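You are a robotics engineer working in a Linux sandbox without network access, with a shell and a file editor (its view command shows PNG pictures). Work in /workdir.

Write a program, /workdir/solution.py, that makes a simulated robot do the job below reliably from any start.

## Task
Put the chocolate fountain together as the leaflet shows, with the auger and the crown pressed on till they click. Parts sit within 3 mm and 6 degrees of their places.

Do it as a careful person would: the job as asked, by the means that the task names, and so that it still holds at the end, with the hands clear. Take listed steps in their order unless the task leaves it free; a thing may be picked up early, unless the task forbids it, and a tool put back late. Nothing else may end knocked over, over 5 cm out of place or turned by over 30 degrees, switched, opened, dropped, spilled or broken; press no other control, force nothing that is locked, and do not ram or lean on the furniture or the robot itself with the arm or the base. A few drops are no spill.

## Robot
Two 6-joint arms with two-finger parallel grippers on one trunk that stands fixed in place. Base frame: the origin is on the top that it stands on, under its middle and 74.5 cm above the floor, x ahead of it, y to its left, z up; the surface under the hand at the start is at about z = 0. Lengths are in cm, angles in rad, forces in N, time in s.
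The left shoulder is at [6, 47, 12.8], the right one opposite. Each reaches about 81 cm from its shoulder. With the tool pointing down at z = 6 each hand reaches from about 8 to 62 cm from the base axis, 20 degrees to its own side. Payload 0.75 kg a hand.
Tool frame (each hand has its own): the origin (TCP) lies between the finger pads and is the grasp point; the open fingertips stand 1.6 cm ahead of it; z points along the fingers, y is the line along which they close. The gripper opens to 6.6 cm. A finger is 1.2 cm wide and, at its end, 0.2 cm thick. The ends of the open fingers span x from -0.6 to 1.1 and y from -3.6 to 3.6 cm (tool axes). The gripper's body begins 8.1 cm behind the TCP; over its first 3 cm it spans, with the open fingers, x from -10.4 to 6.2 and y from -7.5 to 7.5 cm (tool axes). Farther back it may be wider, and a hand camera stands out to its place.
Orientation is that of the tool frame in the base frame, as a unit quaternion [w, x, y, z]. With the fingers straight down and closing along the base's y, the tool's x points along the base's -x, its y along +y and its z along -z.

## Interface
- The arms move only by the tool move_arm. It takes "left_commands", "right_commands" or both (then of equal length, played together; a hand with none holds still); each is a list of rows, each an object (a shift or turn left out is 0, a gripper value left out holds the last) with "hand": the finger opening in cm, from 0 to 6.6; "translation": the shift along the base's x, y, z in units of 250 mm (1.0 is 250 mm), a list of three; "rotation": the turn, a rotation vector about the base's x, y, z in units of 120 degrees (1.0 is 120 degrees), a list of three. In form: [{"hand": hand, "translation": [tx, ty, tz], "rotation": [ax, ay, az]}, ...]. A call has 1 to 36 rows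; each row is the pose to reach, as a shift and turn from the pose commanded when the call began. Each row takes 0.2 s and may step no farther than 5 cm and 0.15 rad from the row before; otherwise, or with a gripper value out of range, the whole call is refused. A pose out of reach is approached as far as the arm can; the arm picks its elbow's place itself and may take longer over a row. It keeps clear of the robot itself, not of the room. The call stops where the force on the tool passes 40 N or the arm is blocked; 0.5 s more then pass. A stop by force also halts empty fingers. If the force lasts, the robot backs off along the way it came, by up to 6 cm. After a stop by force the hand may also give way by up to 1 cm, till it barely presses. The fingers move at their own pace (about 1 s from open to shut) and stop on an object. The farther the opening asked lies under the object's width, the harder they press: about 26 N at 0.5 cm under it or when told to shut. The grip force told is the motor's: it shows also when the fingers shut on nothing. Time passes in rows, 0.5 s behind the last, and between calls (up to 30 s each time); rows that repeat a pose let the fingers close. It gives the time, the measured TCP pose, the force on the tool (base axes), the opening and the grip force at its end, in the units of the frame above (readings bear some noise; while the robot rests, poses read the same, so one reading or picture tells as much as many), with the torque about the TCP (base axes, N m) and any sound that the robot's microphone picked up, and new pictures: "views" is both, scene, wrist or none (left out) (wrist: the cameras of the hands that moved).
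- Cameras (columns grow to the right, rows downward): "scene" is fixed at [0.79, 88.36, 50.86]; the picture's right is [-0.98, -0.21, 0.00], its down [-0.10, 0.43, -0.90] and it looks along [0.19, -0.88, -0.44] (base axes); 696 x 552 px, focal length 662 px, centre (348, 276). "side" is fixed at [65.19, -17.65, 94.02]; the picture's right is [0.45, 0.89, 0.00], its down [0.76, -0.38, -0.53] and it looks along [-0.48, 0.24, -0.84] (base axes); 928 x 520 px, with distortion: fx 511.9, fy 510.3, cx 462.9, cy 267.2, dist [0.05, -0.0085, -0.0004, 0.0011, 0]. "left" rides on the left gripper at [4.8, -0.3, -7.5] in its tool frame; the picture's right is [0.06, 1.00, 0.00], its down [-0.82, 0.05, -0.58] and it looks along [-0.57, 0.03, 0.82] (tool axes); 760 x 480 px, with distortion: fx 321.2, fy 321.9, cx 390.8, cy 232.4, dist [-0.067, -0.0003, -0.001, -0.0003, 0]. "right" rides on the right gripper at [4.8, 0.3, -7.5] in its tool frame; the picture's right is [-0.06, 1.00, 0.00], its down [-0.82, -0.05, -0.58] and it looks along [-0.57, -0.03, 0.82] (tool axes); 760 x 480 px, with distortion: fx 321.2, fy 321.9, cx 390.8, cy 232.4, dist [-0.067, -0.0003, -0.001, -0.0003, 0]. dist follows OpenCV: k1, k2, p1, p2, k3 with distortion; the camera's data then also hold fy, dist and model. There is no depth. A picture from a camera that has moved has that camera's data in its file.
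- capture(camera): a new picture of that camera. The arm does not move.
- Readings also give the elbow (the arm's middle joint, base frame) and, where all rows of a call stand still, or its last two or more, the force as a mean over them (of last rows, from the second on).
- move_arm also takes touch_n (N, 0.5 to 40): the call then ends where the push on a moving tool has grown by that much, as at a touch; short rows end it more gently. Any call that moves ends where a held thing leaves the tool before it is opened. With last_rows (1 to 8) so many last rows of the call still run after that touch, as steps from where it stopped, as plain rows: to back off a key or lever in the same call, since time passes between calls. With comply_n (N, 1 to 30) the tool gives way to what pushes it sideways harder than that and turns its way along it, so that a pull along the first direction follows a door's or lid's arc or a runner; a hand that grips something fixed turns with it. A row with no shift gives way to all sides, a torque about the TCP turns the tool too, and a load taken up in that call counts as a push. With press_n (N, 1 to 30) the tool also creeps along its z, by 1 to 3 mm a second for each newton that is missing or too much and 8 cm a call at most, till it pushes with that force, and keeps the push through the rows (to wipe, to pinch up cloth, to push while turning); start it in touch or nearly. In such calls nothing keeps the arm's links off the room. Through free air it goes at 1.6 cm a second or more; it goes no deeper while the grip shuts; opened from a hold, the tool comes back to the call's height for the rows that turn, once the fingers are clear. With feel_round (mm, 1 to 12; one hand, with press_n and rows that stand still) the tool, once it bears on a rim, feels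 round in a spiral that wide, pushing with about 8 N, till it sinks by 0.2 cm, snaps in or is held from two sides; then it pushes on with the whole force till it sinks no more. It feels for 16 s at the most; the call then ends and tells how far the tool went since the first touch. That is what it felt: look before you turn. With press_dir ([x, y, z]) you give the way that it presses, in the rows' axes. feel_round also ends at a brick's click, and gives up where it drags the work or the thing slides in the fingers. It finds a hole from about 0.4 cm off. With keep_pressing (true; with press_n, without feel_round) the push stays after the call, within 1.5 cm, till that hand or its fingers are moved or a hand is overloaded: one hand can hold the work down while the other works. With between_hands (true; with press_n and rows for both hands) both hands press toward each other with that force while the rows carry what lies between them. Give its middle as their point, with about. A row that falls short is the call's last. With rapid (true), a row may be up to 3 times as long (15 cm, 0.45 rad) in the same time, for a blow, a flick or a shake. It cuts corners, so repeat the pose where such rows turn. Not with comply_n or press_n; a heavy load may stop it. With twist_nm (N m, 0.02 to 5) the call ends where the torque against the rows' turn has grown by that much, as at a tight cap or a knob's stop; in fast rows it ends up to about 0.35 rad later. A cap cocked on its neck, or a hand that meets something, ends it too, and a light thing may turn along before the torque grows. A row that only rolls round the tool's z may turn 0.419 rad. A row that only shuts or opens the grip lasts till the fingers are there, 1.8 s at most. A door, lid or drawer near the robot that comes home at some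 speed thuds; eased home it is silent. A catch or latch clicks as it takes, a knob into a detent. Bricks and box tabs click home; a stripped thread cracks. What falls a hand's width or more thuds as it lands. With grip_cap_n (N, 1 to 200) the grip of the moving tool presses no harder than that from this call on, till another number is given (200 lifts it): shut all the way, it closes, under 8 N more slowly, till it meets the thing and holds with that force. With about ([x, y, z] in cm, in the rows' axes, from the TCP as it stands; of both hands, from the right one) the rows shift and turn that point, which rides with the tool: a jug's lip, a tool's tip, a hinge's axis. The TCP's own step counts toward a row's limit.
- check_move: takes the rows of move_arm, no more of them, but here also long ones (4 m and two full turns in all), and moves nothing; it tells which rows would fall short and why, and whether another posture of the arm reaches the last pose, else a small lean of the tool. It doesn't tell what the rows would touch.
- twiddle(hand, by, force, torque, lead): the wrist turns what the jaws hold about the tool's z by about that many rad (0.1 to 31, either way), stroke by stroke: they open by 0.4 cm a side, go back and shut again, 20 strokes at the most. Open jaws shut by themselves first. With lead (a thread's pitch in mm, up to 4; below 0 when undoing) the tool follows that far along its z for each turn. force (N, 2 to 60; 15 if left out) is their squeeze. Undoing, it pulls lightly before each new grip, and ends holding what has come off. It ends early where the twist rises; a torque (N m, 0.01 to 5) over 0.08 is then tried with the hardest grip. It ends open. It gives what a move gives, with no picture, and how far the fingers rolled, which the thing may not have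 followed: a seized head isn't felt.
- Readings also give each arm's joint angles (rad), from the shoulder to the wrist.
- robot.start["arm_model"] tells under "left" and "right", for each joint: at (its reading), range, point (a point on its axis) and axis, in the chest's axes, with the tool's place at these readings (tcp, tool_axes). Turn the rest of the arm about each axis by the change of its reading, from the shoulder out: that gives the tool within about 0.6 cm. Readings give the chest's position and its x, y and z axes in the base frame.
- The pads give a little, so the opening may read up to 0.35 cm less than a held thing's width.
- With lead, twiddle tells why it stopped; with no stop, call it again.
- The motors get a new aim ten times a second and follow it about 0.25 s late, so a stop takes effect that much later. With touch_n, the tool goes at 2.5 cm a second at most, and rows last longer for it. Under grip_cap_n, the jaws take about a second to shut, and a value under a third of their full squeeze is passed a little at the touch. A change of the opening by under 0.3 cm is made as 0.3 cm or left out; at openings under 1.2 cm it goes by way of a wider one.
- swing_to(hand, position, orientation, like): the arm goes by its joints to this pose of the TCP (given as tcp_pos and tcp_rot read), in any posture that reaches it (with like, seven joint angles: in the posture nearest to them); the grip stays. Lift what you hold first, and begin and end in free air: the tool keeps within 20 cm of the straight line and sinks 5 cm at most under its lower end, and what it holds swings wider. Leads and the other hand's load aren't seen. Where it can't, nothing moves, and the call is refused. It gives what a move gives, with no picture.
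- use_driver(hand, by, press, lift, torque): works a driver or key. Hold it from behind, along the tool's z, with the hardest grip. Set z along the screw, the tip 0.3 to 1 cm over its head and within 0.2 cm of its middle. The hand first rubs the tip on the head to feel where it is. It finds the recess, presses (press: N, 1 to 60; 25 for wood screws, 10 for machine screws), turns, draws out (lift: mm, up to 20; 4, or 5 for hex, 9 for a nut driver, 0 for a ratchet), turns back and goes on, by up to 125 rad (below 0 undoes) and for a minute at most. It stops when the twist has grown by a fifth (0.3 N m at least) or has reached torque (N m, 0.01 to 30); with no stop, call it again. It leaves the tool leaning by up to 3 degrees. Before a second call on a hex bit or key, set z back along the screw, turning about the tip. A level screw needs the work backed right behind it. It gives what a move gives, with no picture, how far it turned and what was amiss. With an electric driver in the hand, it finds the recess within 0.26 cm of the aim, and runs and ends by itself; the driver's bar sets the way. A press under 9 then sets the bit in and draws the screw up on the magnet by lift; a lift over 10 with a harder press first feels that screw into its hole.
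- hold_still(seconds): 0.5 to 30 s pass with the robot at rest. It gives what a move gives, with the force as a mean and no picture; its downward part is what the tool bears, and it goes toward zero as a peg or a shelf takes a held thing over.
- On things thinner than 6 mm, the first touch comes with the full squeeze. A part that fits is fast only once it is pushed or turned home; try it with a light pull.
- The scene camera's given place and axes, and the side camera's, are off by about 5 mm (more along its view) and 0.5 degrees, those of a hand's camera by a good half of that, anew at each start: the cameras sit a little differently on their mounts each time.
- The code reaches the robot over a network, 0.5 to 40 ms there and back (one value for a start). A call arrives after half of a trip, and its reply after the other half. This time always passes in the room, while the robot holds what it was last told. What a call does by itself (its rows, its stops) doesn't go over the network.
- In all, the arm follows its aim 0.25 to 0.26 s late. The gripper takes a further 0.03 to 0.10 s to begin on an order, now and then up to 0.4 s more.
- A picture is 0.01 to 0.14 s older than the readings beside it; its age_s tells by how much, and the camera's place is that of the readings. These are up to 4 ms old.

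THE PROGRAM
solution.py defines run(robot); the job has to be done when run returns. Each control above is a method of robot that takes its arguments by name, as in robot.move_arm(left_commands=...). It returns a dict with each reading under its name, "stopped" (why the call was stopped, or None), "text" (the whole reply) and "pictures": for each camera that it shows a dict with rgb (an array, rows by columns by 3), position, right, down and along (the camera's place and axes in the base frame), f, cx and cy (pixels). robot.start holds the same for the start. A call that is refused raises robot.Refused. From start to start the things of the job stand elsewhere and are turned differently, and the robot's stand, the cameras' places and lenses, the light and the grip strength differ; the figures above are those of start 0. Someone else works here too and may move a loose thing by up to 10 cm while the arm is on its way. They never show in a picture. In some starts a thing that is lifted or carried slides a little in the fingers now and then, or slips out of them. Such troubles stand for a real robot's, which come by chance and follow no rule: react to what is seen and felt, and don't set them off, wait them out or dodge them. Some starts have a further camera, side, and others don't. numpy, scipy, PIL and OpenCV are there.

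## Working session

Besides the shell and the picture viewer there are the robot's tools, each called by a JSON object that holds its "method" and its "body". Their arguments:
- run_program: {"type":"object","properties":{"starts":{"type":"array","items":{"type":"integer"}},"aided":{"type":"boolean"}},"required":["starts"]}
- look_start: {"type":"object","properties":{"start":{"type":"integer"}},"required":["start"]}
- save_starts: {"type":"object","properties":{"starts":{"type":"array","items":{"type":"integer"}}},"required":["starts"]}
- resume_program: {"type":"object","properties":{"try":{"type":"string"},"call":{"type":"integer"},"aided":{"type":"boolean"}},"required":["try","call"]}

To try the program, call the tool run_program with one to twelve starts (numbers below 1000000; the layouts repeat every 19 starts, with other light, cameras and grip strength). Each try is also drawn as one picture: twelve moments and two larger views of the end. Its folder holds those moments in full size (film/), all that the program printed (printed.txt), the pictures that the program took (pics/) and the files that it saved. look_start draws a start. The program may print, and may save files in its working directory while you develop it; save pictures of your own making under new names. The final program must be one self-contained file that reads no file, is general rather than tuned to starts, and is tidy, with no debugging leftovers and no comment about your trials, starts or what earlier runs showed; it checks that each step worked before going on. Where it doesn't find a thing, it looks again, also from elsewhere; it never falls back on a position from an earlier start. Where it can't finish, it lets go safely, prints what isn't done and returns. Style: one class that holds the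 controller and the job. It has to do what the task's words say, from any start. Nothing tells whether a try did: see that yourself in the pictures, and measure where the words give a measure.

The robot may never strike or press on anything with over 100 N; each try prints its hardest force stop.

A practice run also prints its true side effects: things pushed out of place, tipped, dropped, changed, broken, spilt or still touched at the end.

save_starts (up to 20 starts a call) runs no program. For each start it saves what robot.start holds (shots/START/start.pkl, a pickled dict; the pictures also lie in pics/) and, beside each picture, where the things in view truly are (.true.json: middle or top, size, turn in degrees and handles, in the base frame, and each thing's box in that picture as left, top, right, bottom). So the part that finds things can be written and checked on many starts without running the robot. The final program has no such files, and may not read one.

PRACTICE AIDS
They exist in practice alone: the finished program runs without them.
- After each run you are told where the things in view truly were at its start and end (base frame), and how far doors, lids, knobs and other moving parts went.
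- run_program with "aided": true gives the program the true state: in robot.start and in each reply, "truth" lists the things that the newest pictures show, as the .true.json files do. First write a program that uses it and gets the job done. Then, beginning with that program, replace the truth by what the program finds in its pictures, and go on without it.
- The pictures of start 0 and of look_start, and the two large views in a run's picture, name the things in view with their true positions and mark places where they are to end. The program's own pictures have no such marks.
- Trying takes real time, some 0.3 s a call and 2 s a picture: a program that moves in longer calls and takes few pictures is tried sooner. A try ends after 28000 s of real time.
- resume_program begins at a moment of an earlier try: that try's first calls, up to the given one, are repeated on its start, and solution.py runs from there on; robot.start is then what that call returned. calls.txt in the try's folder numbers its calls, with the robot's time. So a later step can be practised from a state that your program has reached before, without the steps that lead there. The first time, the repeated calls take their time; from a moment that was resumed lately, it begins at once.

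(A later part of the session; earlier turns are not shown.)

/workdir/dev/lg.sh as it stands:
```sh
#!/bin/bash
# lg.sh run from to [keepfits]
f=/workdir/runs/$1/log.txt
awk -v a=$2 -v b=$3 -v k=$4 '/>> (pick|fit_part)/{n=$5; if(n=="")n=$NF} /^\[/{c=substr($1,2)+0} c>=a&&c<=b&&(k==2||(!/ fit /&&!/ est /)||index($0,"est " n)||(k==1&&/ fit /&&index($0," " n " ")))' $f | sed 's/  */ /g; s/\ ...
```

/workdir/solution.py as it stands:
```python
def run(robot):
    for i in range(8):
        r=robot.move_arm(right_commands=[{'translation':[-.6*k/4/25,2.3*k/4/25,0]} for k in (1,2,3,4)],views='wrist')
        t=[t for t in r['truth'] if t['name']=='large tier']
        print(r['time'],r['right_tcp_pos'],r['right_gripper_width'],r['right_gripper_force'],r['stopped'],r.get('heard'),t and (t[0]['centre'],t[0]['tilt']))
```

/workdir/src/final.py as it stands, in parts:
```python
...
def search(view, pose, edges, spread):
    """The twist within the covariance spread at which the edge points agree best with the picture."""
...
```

View /workdir/v/a.png

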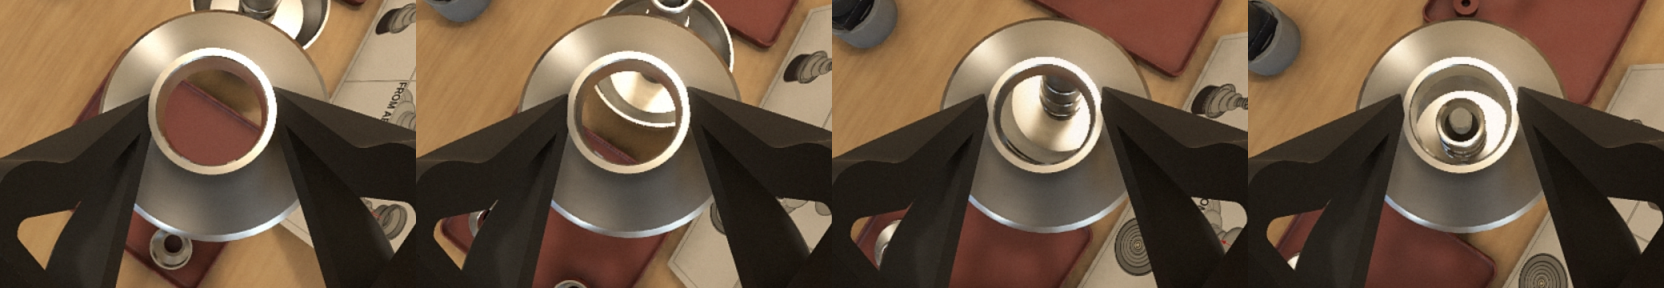

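```bash
cd /workdir/dev; ./lg.sh 008_start1 317 321 2 | grep 'fit\|est tower' | cut -c1-110; ./lg.sh 008_start3 250 320 | grep -A40 'pick middle' | grep 'est\|>>' | cut -c1-120; cat > qs.py <<'E'
import re,sys,numpy as np,collections,glob
Q=collections.defaultdict(list)
for f in sum([glob.glob(f'../runs/{r}/log.txt') for r in sys.argv[1:]],[]):
    for l in open(f):
        m=re.search(r'fit . (.*) q (\S+) in (\S+) sh (\S+) n (\d+)',l)
        if m: Q[m[1],int(m[5])>=80].append((float(m[2]),float(m[3])))
for k in sorted(Q): a=np.array(Q[k]); print(k,len(a),np.percentile(a[:,0],[1,5,25,50,90]).round(2),np.percentile(a[:,1],[1,5,25,50,90]).round(2))
E
python3 qs.py '008*'
```

```text
[317 517.1] fit l base q 0.57 in 0.74 sh 1.00 n 49 [-0.04 0.04 0 0.27 0.04 -0 ] 
[317 517.1] fit l bowl q 0.34 in 0.65 sh 1.00 n 246 [0.02 0.04 0.04 -0.08 -0.12 -0 ] 
[317 517.1] fit l crown q 0.26 in 0.60 sh 0.41 n 56 [-0.05 -0.01 0.02 -0.14 0.92 -0 ] 
[317 517.1] fit l large tier q 0.31 in 0.38 sh 1.00 n 80 [0.01 -0.16 -0.08 -0.39 -0.26 -0 ] 
[317 517.1] fit l middle tier q 0.32 in 0.56 sh 1.00 n 84 [0.11 0.02 -0.02 0.4 -0.99 0 ] 
[317 517.1] fit l small tier q 0.25 in 0.61 sh 1.00 n 113 [-0.03 0.01 0.02 -0.31 0.38 0 ] 
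[318 517.1] fit r bowl q 0.50 in 0.90 sh 0.65 n 197 [-0.01 -0.02 0.02 -0.48 1.29 -0 ] 
[318 517.1] fit r tower q 0.50 in 0.69 sh 1.00 n 48 [-0.02 0.03 0.15 0.03 -0 0 ] 
[318 517.1] fit r auger q 0.42 in 0.48 sh 1.00 n 42 [-0.09 0.02 -0.15 0.23 0.47 -0.05] 
[318 517.1] fit r crown q 0.49 in 0.66 sh 0.89 n 530 [0.06 -0 -0.04 -0 -1.54 -0 ] 
[318 517.1] fit r large tier q 0.43 in 0.76 sh 0.92 n 44 [0.03 0.05 -0.02 0.03 -0 0 ] 
[318 517.1] fit r middle tier q 0.39 in 0.40 sh 1.00 n 64 [-0.26 -0.02 0.01 0.01 -1.27 -0 ] 
[318 517.1] fit r small tier q 0.47 in 0.82 sh 1.00 n 32 [0.47 0.64 0.17 -0.84 0.5 0 ] 
[318 517.1] est tower [25.86 -6.69 6.26] tilt [-0.2 0.8] ERR [0.14 0.4 -0.24] true z 6.5 tilt 0 base
[320 518.6] fit l base q 0.57 in 0.73 sh 1.00 n 47 [-0.12 -0.45 0.01 0.35 0.02 -0 ] 
[320 518.6] fit l bowl q 0.35 in 0.64 sh 1.00 n 247 [0.04 0.03 0.03 -0.35 -0.09 0 ] 
[320 518.6] fit l crown q 0.29 in 0.58 sh 0.40 n 55 [-0.02 -0 0.03 -0.11 0.67 0 ] 
[320 518.6] fit l large tier q 0.31 in 0.39 sh 1.00 n 80 [0.02 -0.17 -0.08 -0.43 -0.08 0 ] 
[320 518.6] fit l middle tier q 0.33 in 0.62 sh 1.00 n 83 [0.18 0.07 -0.07 0.72 -0.48 -0 ] 
[320 518.6] fit l small tier q 0.25 in 0.61 sh 1.00 n 113 [-0.06 0.03 -0.1 0.17 -0 -0 ] 
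[321 518.6] fit r bowl q 0.50 in 0.90 sh 0.65 n 194 [-0.02 0.01 0 -0.57 1.46 -0 ] 
[321 518.6] fit r tower q 0.41 in 0.76 sh 1.00 n 47 [-0.01 -0.02 0.02 -0.03 -0.05 0 ] 
[321 518.6] fit r auger q 0.43 in 0.59 sh 1.00 n 35 [0.06 -0.05 -0.08 0.04 -0.02 -0.01] 
[321 518.6] fit r crown q 0.48 in 0.67 sh 0.89 n 526 [0.03 -0 -0.04 -0.06 -1.19 -0 ] 
[321 518.6] fit r large tier q 0.41 in 0.79 sh 0.83 n 45 [0.04 0.03 -0.04 0.03 0.03 0 ] 
[321 518.6] fit r middle tier q 0.36 in 0.72 sh 0.94 n 79 [-0.11 0.04 0.23 -0.4 1.35 0 ] 
[321 518.6] fit r small tier q 0.42 in 0.76 sh 1.00 n 44 [0.02 -0.11 -0.21 1.03 -1.13 -0 ] 
[321 518.6] est tower [25.83 -7.22 6.27] tilt [-0.3 0.8] ERR [0.1 -0.13 -0.23] true z 6.5 tilt 0 base
('auger', False) 97 [0.03 0.06 0.28 0.34 0.44] [0.19 0.26 0.49 0.61 0.75]
('auger', True) 53 [0.04 0.08 0.25 0.33 0.4 ] [0.15 0.22 0.54 0.66 0.77]
('base', False) 201 [0.27 0.31 0.38 0.45 0.57] [0.27 0.32 0.54 0.67 0.76]
('base', True) 15 [0.38 0.4  0.44 0.45 0.49] [0.62 0.63 0.74 0.78 0.83]
('bowl', False) 17 [0.34 0.36 0.39 0.47 0.51] [0.54 0.67 0.79 0.82 0.85]
('bowl', True) 288 [0.3  0.31 0.34 0.37 0.5 ] [0.55 0.61 0.73 0.79 0.88]
('crown', False) 37 [0.16 0.2  0.26 0.38 0.41] [0.37 0.52 0.58 0.8  0.86]
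('crown', True) 59 [0.23 0.27 0.29 0.31 0.48] [0.33 0.48 0.65 0.71 0.82]
('large tier', False) 70 [0.28 0.28 0.34 0.37 0.46] [0.44 0.49 0.73 0.8  0.84]
('large tier', True) 170 [0.24 0.26 0.31 0.34 0.44] [0.36 0.44 0.6  0.69 0.85]
('left', True) 24 [0.45 0.46 0.47 0.5  0.55] [0.85 0.87 0.89 0.92 0.95]
('middle tier', False) 95 [0.31 0.32 0.35 0.37 0.39] [0.4  0.55 0.6  0.64 0.74]
('middle tier', True) 120 [0.24 0.25 0.29 0.32 0.46] [0.54 0.55 0.61 0.67 0.74]
('right', True) 24 [0.42 0.43 0.46 0.48 0.52] [0.82 0.84 0.88 0.92 0.95]
('small tier', False) 43 [0.2  0.26 0.32 0.36 0.46] [0.37 0.42 0.53 0.61 0.74]
('small tier', True) 162 [0.2  0.22 0.3  0.32 0.41] [0.45 0.53 0.57 0.61 0.75]
('tower', False) 52 [0.1  0.12 0.16 0.22 0.51] [0.27 0.37 0.46 0.54 0.9 ]
('tower', True) 188 [0.18 0.19 0.22 0.26 0.42] [0.25 0.34 0.47 0.54 0.65]
```

```bash
cd /workdir/src; ls -la; cat mk.sh; cat p1_geom.py
```

```text
total 120
drwxr-xr-x 2 agent agent  4096 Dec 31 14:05 .
drwxr-xr-x 9 agent agent  4096 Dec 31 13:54 ..
-rw-r--r-- 1 agent agent  4727 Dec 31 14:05 dbg.py
-rw-r--r-- 1 agent agent 46312 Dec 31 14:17 final.py
-rw-r--r-- 1 agent agent   253 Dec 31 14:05 mk.sh
-rw-r--r-- 1 agent agent 10412 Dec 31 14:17 p1_geom.py
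-rw-r--r-- 1 agent agent 11137 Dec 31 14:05 p2_vis.py
-rw-r--r-- 1 agent agent 24763 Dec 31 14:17 p3_job.py
cd /workdir/src; cat p1_geom.py p2_vis.py p3_job.py > final.py
if [ "$1" = final ]; then cp final.py ../solution.py; else cat final.py dbg.py $1 > ../solution.py; fi
python3 -c "import ast;ast.parse(open('/workdir/solution.py').read())"; wc -l final.py
"""Puts the chocolate fountain together: bowl, tower, auger, three tiers, crown.

The parts are found by fitting their known outlines to the edges in the hand cameras' pictures.
One Kalman filter takes these fits and tracks the parts, the cameras' mounts and the errors of the
arms' readings, so that every move is planned in true coordinates. Units: cm, rad, N.
Poses are 4 x 4 matrices; a twist is a small shift and turn in a pose's own axes.
"""
from copy import deepcopy
from types import SimpleNamespace

import cv2
import numpy as np
from scipy.spatial.transform import Rotation

# Half sections of the parts as closed outlines: radius, height, 1 where the corner shows as a ring.
SECTIONS = {
    'base': [(0, 0, 0), (6.8, 0, 0), (6.97, .5, 1), (6.5, 5.6, 0), (6.2, 6, 0), (5.79, 6.2, 1),
             (1.14, 6.2, 1), (1.14, 7.3, 1), (.95, 7.6, 0), (.73, 7.6, 0), (.55, 7.4, 1),
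             (.55, 6.4, 0), (0, 6.4, 0)],
    'bowl': [(1.2, 0, 0), (5.78, 0, 1), (7.58, 2, 1), (7.75, 3.4, 1), (7.44, 3.4, 1), (7.29, 2, 1),
             (5.69, .3, 1), (2.25, .3, 1), (2.25, 2.2, 1), (2.02, 2.2, 0), (1.91, 2.03, 1),
             (1.91, .3, 1), (1.2, .3, 1)],
    'tower': [(1.24, 0, 1), (1.8, 0, 1), (1.8, 3.06, 0), (2.35, 3.06, 1), (2.35, 3.69, 1),
              (2.03, 3.69, 1), (2.03, 6.88, 1), (1.79, 6.88, 1), (1.79, 9.88, 1), (1.56, 9.88, 1),
              (1.56, 13.2, 1), (1.24, 13.2, 1)],
    'auger': [(0, 0, 0), (.39, 0, 0), (.39, 12.76, 0), (.64, 12.76, 1), (.64, 15.2, 1), (0, 15.2, 0)],
    'crown': [(2.44, 2.7, 1), (2.7, 2.7, 1), (2.7, 1.8, 1), (1.95, 1, 0), (1.95, 0, 1), (1.62, 0, 0),
              (1.62, .8, 0), (1.24, .8, 1), (1.24, 1.1, 1), (1.65, 1.1, 1), (2.44, 1.8, 1)],
    **{name: [(bore, 2.5, 1), (bore + .32, 2.5, 1), (bore + .32, 1.38, 1), (rim - .5, .8, 1),
              (rim - .16, .5, 0), (rim, 0, 1), (rim - .3, 0, 0), (rim - .6, .55, 0), (bore, 1.12, 1)]
       for name, bore, rim in [('large tier', 2.12, 5.6), ('middle tier', 1.89, 4.6),
                               ('small tier', 1.65, 3.6)]}}
SECTIONS = {name: np.array(corners, float) for name, corners in SECTIONS.items()}
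FLIGHT = SimpleNamespace(radius=1.15, pitch=1.85, low=1.55, high=12.65)   # the auger's helix
RADIUS = {name: max(section[:, 0].max(), FLIGHT.radius) for name, section in SECTIONS.items()}
HEIGHT = {name: section[:, 1].max() for name, section in SECTIONS.items()}

# The steps in the leaflet's order. seat: height of the part's foot in the finished fountain;
# grip, past: where the fingertips take it (height, distance beyond its axis); width: of that place;
# pitches: leans of the tool (degrees), best first; mouths: where it has to be threaded on the way
# down, as the guiding part, the height on that part and the height on the part itself.
STEPS = {
    'bowl': SimpleNamespace(hand='left', seat=6.2, grip=.9, past=.2, width=4.5, pitches=(30, 36, 42),
                            mouths=[('base', 7.6, 0)]),
    'tower': SimpleNamespace(hand='left', seat=6.5, grip=11.6, past=.6, width=3.12, pitches=(55, 45, 65, 35),
                             mouths=[('bowl', 2.2, 0)]),
    'auger': SimpleNamespace(hand='left', seat=6.2, grip=14.1, past=.5, width=1.28, pitches=(65, 55, 72, 80),
                             mouths=[('tower', 13.2, 0), ('tower', 13.2, 1.5), ('base', 7.6, 0)]),
    'large tier': SimpleNamespace(hand='right', seat=9.07, grip=1.55, past=.1, width=4.9, pitches=(42, 45),
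                                  mouths=[('tower', 13.2, 1.1), ('tower', 6.88, 1.1)]),
    'middle tier': SimpleNamespace(hand='right', seat=12.26, grip=1.55, past=.1, width=4.4, pitches=(38, 42, 45),
                                   mouths=[('tower', 13.2, 1.1), ('tower', 9.88, 1.1)]),
    'small tier': SimpleNamespace(hand='right', seat=15.26, grip=1.55, past=.1, width=3.92, pitches=(38, 42, 45),
                                  mouths=[('tower', 13.2, 1.1)]),
    'crown': SimpleNamespace(hand='right', seat=18.9, grip=1.5, past=.3, width=5.4, pitches=(38, 42, 45),
                             mouths=[('tower', 13.2, 0)])}
CLICKING = ('auger', 'crown')

# The arms: joint axes, the links behind them with their masses (kg), and the joints' ranges.
HANDS = ('left', 'right')
SHOULDER = {'left': np.array([6, 47, 12.8]), 'right': np.array([6, -47, 12.8])}
AXES = np.array([[0, 0, 1], [0, 1, 0], [0, 1, 0], [0, 0, 1], [0, 1, 0], [0, 0, 1.]])
LINKS = np.array([[0, 0, 0], [5.955, 0, 30], [0, 0, 20], [0, 0, 10], [0, 0, 10.47], [0, 0, 9.5]])
MASSES = np.array([0, .79, .32, .41, .12, .6])
MASS_ALONG = np.array([0, .7, .5, .5, .5, .1])
RANGES = np.array([[-3.05, 3.05], [-1.81, 1.22], [.04, 3.1], [-3.05, 3.05], [-1.83, 2.19], [-3.05, 3.05]])
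STIFFNESS = np.array([43, 265, 227, 35, 37, 10.])   # N m per rad
MOUNT = {'left': np.array([4.77, -.28, -7.46, -.4902, -.4614, 1.4592]),
         'right': np.array([4.76, .31, -7.46, -.4686, -.4978, 1.5745])}
# Spheres (x, y, z, radius in tool axes) that cover the gripper's body, its cameras and the wrist.
HAND_SPHERES = np.array([[0, y, -10.6, 2.8] for y in (-5, 0, 5)] + [[0, y, -5, 2.6] for y in (-3.6, 3.6)]
                        + [[-9.2, y, -11.6, 2.4] for y in (-1.2, 1.2)]
                        + [[-5, 0, -12, 3], [5, 0, -9.3, 1.6], [0, 0, -15, 4]])
# Places from which a hand looks over its half of the table: x, |y|, turn off the arm's line, pitch.
SURVEY = [(35, 41, 15, 25), (34, 24, 25, 20), (30, 17, 80, 20), (20, 24, 35, 20), (23, 17, 45, 25), (23, 9, 25, 40)]
# Spread of the errors in an arm's readings: a wandering rest, tool, joints, stand, sag, link lengths.
ARM_ERRORS = np.r_[[.07] * 3, [.003] * 3, [.15] * 3, [.01] * 3, .012, .012, .015, .025, .035, .05,
                   [.3] * 3, .003, .003, .015, .015, .15, .15]

# A finger in tool axes, y counted from its pad: its two long edges, and its blade and root as hulls.
FINGER_EDGES = np.array([[[.795, .24, 1.6], [1.686, 2.083, -2.755]], [[-.22, .008, 1.512], [-2.22, .565, -4.011]]])
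FINGER_HULLS = [np.array([[.8, 0, 1.6], [-.2, 0, 1.6], [.8, .24, 1.6], [-2.7, .7, -5.3], [-2.7, 2.5, -5.3],
                          [1.9, .54, -3.9], [1.9, 2.55, -3.9]]),
                np.array([[1.9, .54, -3.9], [1.9, 2.55, -3.9], [2.25, .72, -4.5], [2.35, 3, -4.8],
                          [2.4, 3.1, -5.8], [2.1, 3.1, -8], [2.1, .8, -8], [-2.7, .7, -5.3], [-2.7, .9, -8]])]


def turn(vector):
    return cv2.Rodrigues(np.asarray(vector, float))[0]


def pose_of(position=(0, 0, 0), rotation=np.eye(3)):
    pose = np.eye(4)
    pose[:3, :3], pose[:3, 3] = rotation, position
    return pose


def from_twist(twist):
    return pose_of(twist[:3], turn(twist[3:]))


def to_twist(pose):
    return np.r_[pose[:3, 3], Rotation.from_matrix(pose[:3, :3]).as_rotvec()]


def inverse(pose):
    return pose_of(-pose[:3, 3] @ pose[:3, :3], pose[:3, :3].T)


def apply(pose, points):
    return points @ pose[:3, :3].T + pose[:3, 3]


def adjoint(pose):
    """Carries a twist from the pose's own axes into those that the pose is given in."""
    matrix = np.kron(np.eye(2), pose[:3, :3])
    matrix[:3, 3:] = np.cross(pose[:3, 3], pose[:3, :3].T).T
    return matrix


def tool_axes(heading, pitch):
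    """Fingers leaning forward from straight down by pitch, with the camera on the upper side."""
    return turn([0, 0, heading]) @ turn([0, -pitch, 0]) @ np.diag([1., -1, -1])


def chain(hand, joints):
    """The tool's pose, its Jacobian in base axes and the gravity torques (N m) at these angles."""
    rotation, points, axes = np.eye(3), [SHOULDER[hand]], []
    for axis, link, angle in zip(AXES, LINKS, joints):
        axes.append(rotation @ axis)
        rotation = rotation @ turn(axis * angle)
        points.append(points[-1] + rotation @ link)
    points, axes = np.array(points), np.array(axes)
    centres = points[:-1] + MASS_ALONG[:, None] * np.diff(points, axis=0)
    levers = np.array([MASSES[j:] @ (centres[j:] - points[j]) for j in range(6)])
    return SimpleNamespace(pose=pose_of(points[-1], rotation), points=points,
                           jacobian=np.c_[np.cross(axes, points[-1] - points[:-1]), axes].T,
                           gravity=(np.cross(levers, [0, 0, -.0981]) * axes).sum(1))


def solve_arm(hand, pose, margin=.02):
    """The elbow-up joint angles for a tool pose, or None where it is out of reach."""
    wrist = pose[:3, 3] - LINKS[4:, 2].sum() * pose[:3, 2] - SHOULDER[hand]
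    upper, fore, crook = np.linalg.norm(LINKS[1]), LINKS[2:4, 2].sum(), np.arctan2(*LINKS[1, ::2])
    cosine = (wrist @ wrist - upper ** 2 - fore ** 2) / (2 * upper * fore)
    if abs(cosine) > np.cos(.15 + 2 * margin):
        return None
    bend, waist = np.arccos(cosine), np.arctan2(wrist[1], wrist[0])
    lift = np.arctan2(np.hypot(*wrist[:2]), wrist[2]) - np.arctan2(fore * np.sin(bend), upper + fore * cosine)
    rest = (turn([0, 0, waist]) @ turn([0, lift + bend, 0])).T @ pose[:3, :3]
    joints = np.array([waist, lift - crook, bend + crook, np.arctan2(rest[1, 2], rest[0, 2]),
                       np.arccos(np.clip(rest[2, 2], -1, 1)), np.arctan2(rest[2, 1], -rest[2, 0])])
    return joints if ((joints > RANGES[:, 0] + margin) & (joints < RANGES[:, 1] - margin)).all() else None


def error_basis(arm):
    """The twist of the tool for one unit of each of the errors in ARM_ERRORS."""
    to_tool = np.kron(np.eye(2), arm.pose[:3, :3].T)
    links = np.c_[(arm.points[[2, 4]] - arm.points[[1, 2]]) / 30, np.zeros((2, 3))].T
    return to_tool @ np.c_[np.eye(6), to_tool.T, arm.jacobian, np.eye(6, 3), (arm.jacobian * arm.gravity)[:, 1:5], links]


def friction_lead(arm, sense):
    """How far the command must lie ahead of joints that last moved in this sense (+1 or -1)."""
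    load = arm.gravity[1]
    return (np.array([0, -4.75 - 1.95 * load, -9, 0, 0, 0])
            + sense * [2.5, 5.25 + 1.45 * abs(load), 9, 3.5, 4.5, 3]) / 1000


def raised(pose, height):
    return pose_of([0, 0, height]) @ pose


def tilt(pose):
    return np.arccos(np.clip(pose[2, 2], -1, 1))


def spread_of(*deviations):
    return np.diag(np.square(deviations))


def other(hand):
    return HANDS[hand == 'left']


def facing(hand, point, offset, pitch):
    """Tool axes that point from the shoulder to the point, turned forward by offset (degrees)."""
    line = np.arctan2(point[1] - SHOULDER[hand][1], point[0] - SHOULDER[hand][0])
    return tool_axes(line + np.sign(SHOULDER[hand][1]) * np.radians(offset), np.radians(pitch))
```

```bash
cd /workdir/src; cat p2_vis.py
```

```text
def both_fingers(points, opening):
    shifted = points + [0, opening / 2, 0]
    return [shifted, shifted * [1, -1, 1]]


def project(view, points):
    """Pixels of points in camera axes."""
    return points[..., :2] / np.maximum(points[..., 2:], .3) * view.focal + view.centre


def make_view(picture, hulls=()):
    """An undistorted picture with its field of edge directions; hulls (camera axes) are blanked."""
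    focal = np.array([picture['f'], picture.get('fy', picture['f'])])
    centre = np.array([picture['cx'], picture['cy']]) - .5
    lens = np.array([[focal[0], 0, centre[0]], [0, focal[1], centre[1]], [0, 0, 1]])
    size = picture['rgb'].shape[1::-1]
    maps = cv2.initUndistortRectifyMap(lens, np.array(picture.get('dist', [0.] * 5)), None, lens, size, cv2.CV_32FC1)
    image = cv2.GaussianBlur(cv2.remap(picture['rgb'], *maps, cv2.INTER_CUBIC).astype(np.float32) + 25, (0, 0), .8)
    view = SimpleNamespace(focal=focal, centre=centre, image=image, free=np.zeros(size[::-1], np.uint8))
    view.free[3:-3, 3:-3] = 1
    for hull in hulls:
        corners = cv2.convexHull(project(view, hull).round().astype(np.int32))
        cv2.fillPoly(view.free, [corners], 0)
        cv2.polylines(view.free, [corners], True, 0, 9)
    across, down = cv2.Sobel(image, -1, 1, 0) / image / 8, cv2.Sobel(image, -1, 0, 1) / image / 8
    weight = view.free / (cv2.dilate((across ** 2 + down ** 2).sum(2), np.ones((5, 5))) + .03 ** 2)
    field = np.dstack([(across ** 2 - down ** 2).sum(2) * weight, 2 * (across * down).sum(2) * weight])
    view.field = cv2.GaussianBlur(field, (0, 0), 1.1)
    return view


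def read(image, pixels, mode=cv2.INTER_LINEAR):
    return cv2.remap(image, pixels.astype(np.float32), None, mode, borderMode=cv2.BORDER_REPLICATE)


def hidden(name, points, eye):
    """Which points the part hides from the eye, all in the part's axes."""
    rays = eye - points
    length = np.linalg.norm(rays, axis=1)
    rays = rays / length[:, None]
    square = (rays[:, :2] ** 2).sum(1)
    mixed, rest = (rays[:, :2] * points[:, :2]).sum(1), (points[:, :2] ** 2).sum(1)
    (r0, z0, _), (r1, z1, _) = SECTIONS[name].T[..., None], np.roll(SECTIONS[name], -1, 0).T[..., None]
    with np.errstate(all='ignore'):
        along = (z0 - points[:, 2]) / rays[:, 2]
        radius = np.sqrt(rest + 2 * along * mixed + along ** 2 * square)
        hits = (z0 == z1) & (along > .06) & (along < length) & ((radius - r0) * (radius - r1) < 0)
        slope = (r1 - r0) / (z1 - z0)
        level = r0 + slope * (points[:, 2] - z0)
        a, b = square - (slope * rays[:, 2]) ** 2, mixed - level * slope * rays[:, 2]
        for sign in (-1, 1):
            along = (sign * np.sqrt(b * b - a * (rest - level ** 2)) - b) / a
            height = points[:, 2] + along * rays[:, 2]
            hits |= (along > .06) & (along < length) & ((height - z0) * (height - z1) < 0)
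        hits = hits.any(0)
        if name == 'auger':
            half = np.sqrt(mixed ** 2 - square * (rest - FLIGHT.radius ** 2))
            along = np.linspace(np.maximum((-mixed - half) / square, .15), (half - mixed) / square, 6)
            path = points + along[..., None] * rays
            angle = np.unwrap(np.arctan2(path[..., 1], path[..., 0]), axis=0)
            sheet = np.floor((path[..., 2] - FLIGHT.low) / FLIGHT.pitch - angle / (2 * np.pi))
            within = (path[1:, :, 2] > FLIGHT.low) & (path[:-1, :, 2] < FLIGHT.high)
            hits |= (along[-1] > along[0]) & ((np.diff(sheet, axis=0) != 0) & within).any(0)
    return hits


def outline(name, eye, spacing=.0125):
    """Points and tangents on the part's edges that the eye sees, about spacing (rad) apart."""
    section, pieces = SECTIONS[name], []
    reach = np.hypot(*eye[:2])

    def circle(radius, angle, height, rise=0.):
        cos, sin, one = np.cos(angle), np.sin(angle), np.ones(len(angle))
        pieces.append(np.c_[radius * cos, radius * sin, height * one, -sin, cos, rise * one])

    for (radius, height, ring), (next_radius, next_height, _) in zip(section, np.roll(section, -1, 0)):
        distance = max(np.linalg.norm(eye - [0, 0, height]), 5)
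        if ring:
            count = int(np.clip(2 * np.pi * radius / distance / spacing, 8, 160))
            circle(radius, (np.arange(count) + radius + height) * 2 * np.pi / count, height)
        if radius == next_radius and 0 < radius < reach / 1.2:
            count = int(abs(next_height - height) * reach / distance ** 2 / spacing)
            heights = np.linspace(height, next_height, 2 * count + 1)[1::2]
            for sign in (-1, 1):
                angle = np.arctan2(eye[1], eye[0]) + sign * np.arccos(radius / reach)
                circle(radius + .003, np.full(count, angle), heights, 1e3)
    if name == 'auger':
        rise = FLIGHT.pitch / (2 * np.pi * FLIGHT.radius)
        heights = np.arange(FLIGHT.low, FLIGHT.high, rise * spacing * np.linalg.norm(eye - [0, 0, 7]))
        circle(FLIGHT.radius, (heights - FLIGHT.low) / FLIGHT.pitch * 2 * np.pi, heights, rise)
    rows = np.vstack(pieces)
    rows = rows[~hidden(name, rows[:, :3], eye)]
    return rows[:, :3], rows[:, 3:] / np.linalg.norm(rows[:, 3:], axis=1)[:, None]


def finger_outline(opening):
    edges = np.vstack(both_fingers(FINGER_EDGES, opening))
    points = np.vstack([np.linspace(*edge, 42)[1:-1] for edge in edges])
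    return points, np.repeat(edges[:, 1] - edges[:, 0], 40, 0)


def trace(view, pose, points, tangents):
    """The unblanked edge points in the picture: pixels, normals, and shifts along these per twist."""
    seen = apply(pose, points)
    pixels = project(view, seen)
    column, row = np.clip(pixels.round().astype(int), 0, np.array(view.free.shape[::-1]) - 1).T
    keep = (seen[:, 2] > 1.5) & (view.free[row, column] > 0)
    points, seen, pixels = points[keep], seen[keep], pixels[keep]
    normals = (project(view, apply(pose, points + .01 * tangents[keep])) - pixels)[:, ::-1] * [1, -1]
    normals /= np.linalg.norm(normals, axis=1)[:, None] + 1e-12
    slopes = np.c_[normals * view.focal, -(normals * (pixels - view.centre)).sum(1)] / seen[:, 2:] @ pose[:3, :3]
    return SimpleNamespace(points=points, pixels=pixels, normals=normals, count=len(points),
                           share=keep.sum() / max(len(keep), 1), slopes=np.c_[slopes, np.cross(points, slopes)])


def match(view, pose, edges, twists):
    """For each twist of the pose, how well the edge points agree with the picture's edge directions."""
    every = edges.count // 150 + 1
    points, (across, down) = edges.points[::every], edges.normals[::every].T
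    basis = np.array([np.broadcast_to(axis, points.shape) for axis in np.eye(3)]
                     + [np.cross(axis, points) for axis in np.eye(3)]) @ pose[:3, :3].T
    moved = apply(pose, points) + np.tensordot(twists, basis, 1)
    wanted = np.c_[across ** 2 - down ** 2, 2 * across * down]
    return np.tensordot(read(view.field, project(view, moved)), wanted, 2) / len(points)


def nearest_edges(view, edges, reach):
    """Distance (pixels) along each normal to the likeliest edge within reach, and its weight."""
    steps = np.arange(-reach - 1.5, reach + 1.51, .5)
    lines = edges.pixels[:, None] + steps[:, None] * edges.normals[:, None]
    side = 1.2 * edges.normals[:, None, ::-1] * [1, -1]
    colours = sum(read(view.image, lines + k * side, cv2.INTER_CUBIC) for k in (-1, 0, 1))
    contrast = np.linalg.norm(colours[:, 2:] - colours[:, :-2], axis=2) / colours.mean((1, 2))[:, None]
    before, at, after, steps = contrast[:, :-2], contrast[:, 1:-1], contrast[:, 2:], steps[2:-2]
    merit = ((at >= before) & (at > after) & (at > .02)) * at / (at + .08) * np.exp(-(steps / reach) ** 2)
    best = np.arange(edges.count), merit.argmax(1)
    before, at, after = before[best], at[best], after[best]
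    offsets = steps[best[1]] + .25 * np.clip((before - after) / np.minimum(before - 2 * at + after, -1e-6), -1, 1)
    return offsets, (merit[best] > 0) * at ** 2 / (at ** 2 + .07 ** 2)


def search(view, pose, edges, spread):
    """The twist within the covariance spread at which the edge points agree best with the picture."""
    root = np.linalg.cholesky(spread + 1e-10 * np.eye(6))
    _, pixels, directions = np.linalg.svd(edges.slopes @ root / edges.count ** .5, full_matrices=False)
    pixels = np.maximum(pixels, 1e-3)
    grid = np.meshgrid(*[np.linspace(-3, 3, 2 * int(min(3 * p + 1, 60)) + 1) for p in pixels[:2]])
    tries = np.c_[grid[0].ravel(), grid[1].ravel(), np.zeros((grid[0].size, 4))]
    random = np.random.default_rng(0)
    for step in (3, 2, 1.5, 1, .5):
        merit = match(view, pose, edges, tries @ directions @ root.T) - .004 * (tries ** 2).sum(1)
        best = tries[np.argsort(-merit)[:int(12 * step)]]
        noise = random.normal(size=(24 * len(best), 6)) * np.minimum(step / pixels, 1)
        tries = np.vstack([best, np.repeat(best, 24, 0) + noise])
    return best[0] @ directions @ root.T


def fit(view, pose, spread, shape):
    """Fits a thing expected at pose (camera axes) to the picture; shape(eye) gives its outline."""
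    twist = np.zeros(6)
    prior = np.linalg.inv(spread + 1e-10 * np.eye(6))
    for reach in (None, 4, 3, 2, 2):
        moved = pose @ from_twist(twist)
        edges = trace(view, moved, *shape(inverse(moved)[:3, 3]))
        if edges.count < 25:
            return SimpleNamespace(quality=0., share=0., count=0)
        if reach is None:
            twist = search(view, pose, edges, spread)
            continue
        offsets, strength = nearest_edges(view, edges, reach)
        step = np.zeros(6)
        for _ in range(5):
            weights = min(1, 150 / edges.count) * strength / (1 + (4 * (offsets - edges.slopes @ step) / reach) ** 2)
            information = edges.slopes.T * weights @ edges.slopes
            step = np.linalg.solve(information + prior, edges.slopes.T @ (weights * offsets) - prior @ twist)
        twist = to_twist(from_twist(twist) @ from_twist(step))
    return SimpleNamespace(twist=twist, information=information, share=edges.share, count=edges.count,
                           quality=match(view, moved, edges, step[None])[0],
                           inliers=(strength * (abs(offsets - edges.slopes @ step) < .8)).mean())


def scan(view, camera, name, rest):
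    """Likely poses of a part anywhere on the table, best first; rest is its pose over the origin."""
    cell = np.mgrid[-2:2:.2, -2:2:.2].reshape(2, -1).T
    twists = np.c_[cell @ rest[:2, :3], np.zeros((len(cell), 3))]
    found = []
    for place in np.mgrid[-4:58:4, -56:58:4].reshape(2, -1).T:
        guess = pose_of([*place, 0]) @ rest
        pose = inverse(camera) @ guess
        if (abs(project(view, pose[:3, 3]) - view.centre) > view.centre).any():
            continue
        edges = trace(view, pose, *outline(name, inverse(pose)[:3, 3], .02))
        if edges.share > .3 and edges.count > 15:
            merit = match(view, pose, edges, twists) * edges.share ** .5
            found.append((merit.max(), guess @ from_twist(twists[merit.argmax()])))
    return [pose for _, pose in sorted(found, key=lambda entry: -entry[0])]
```

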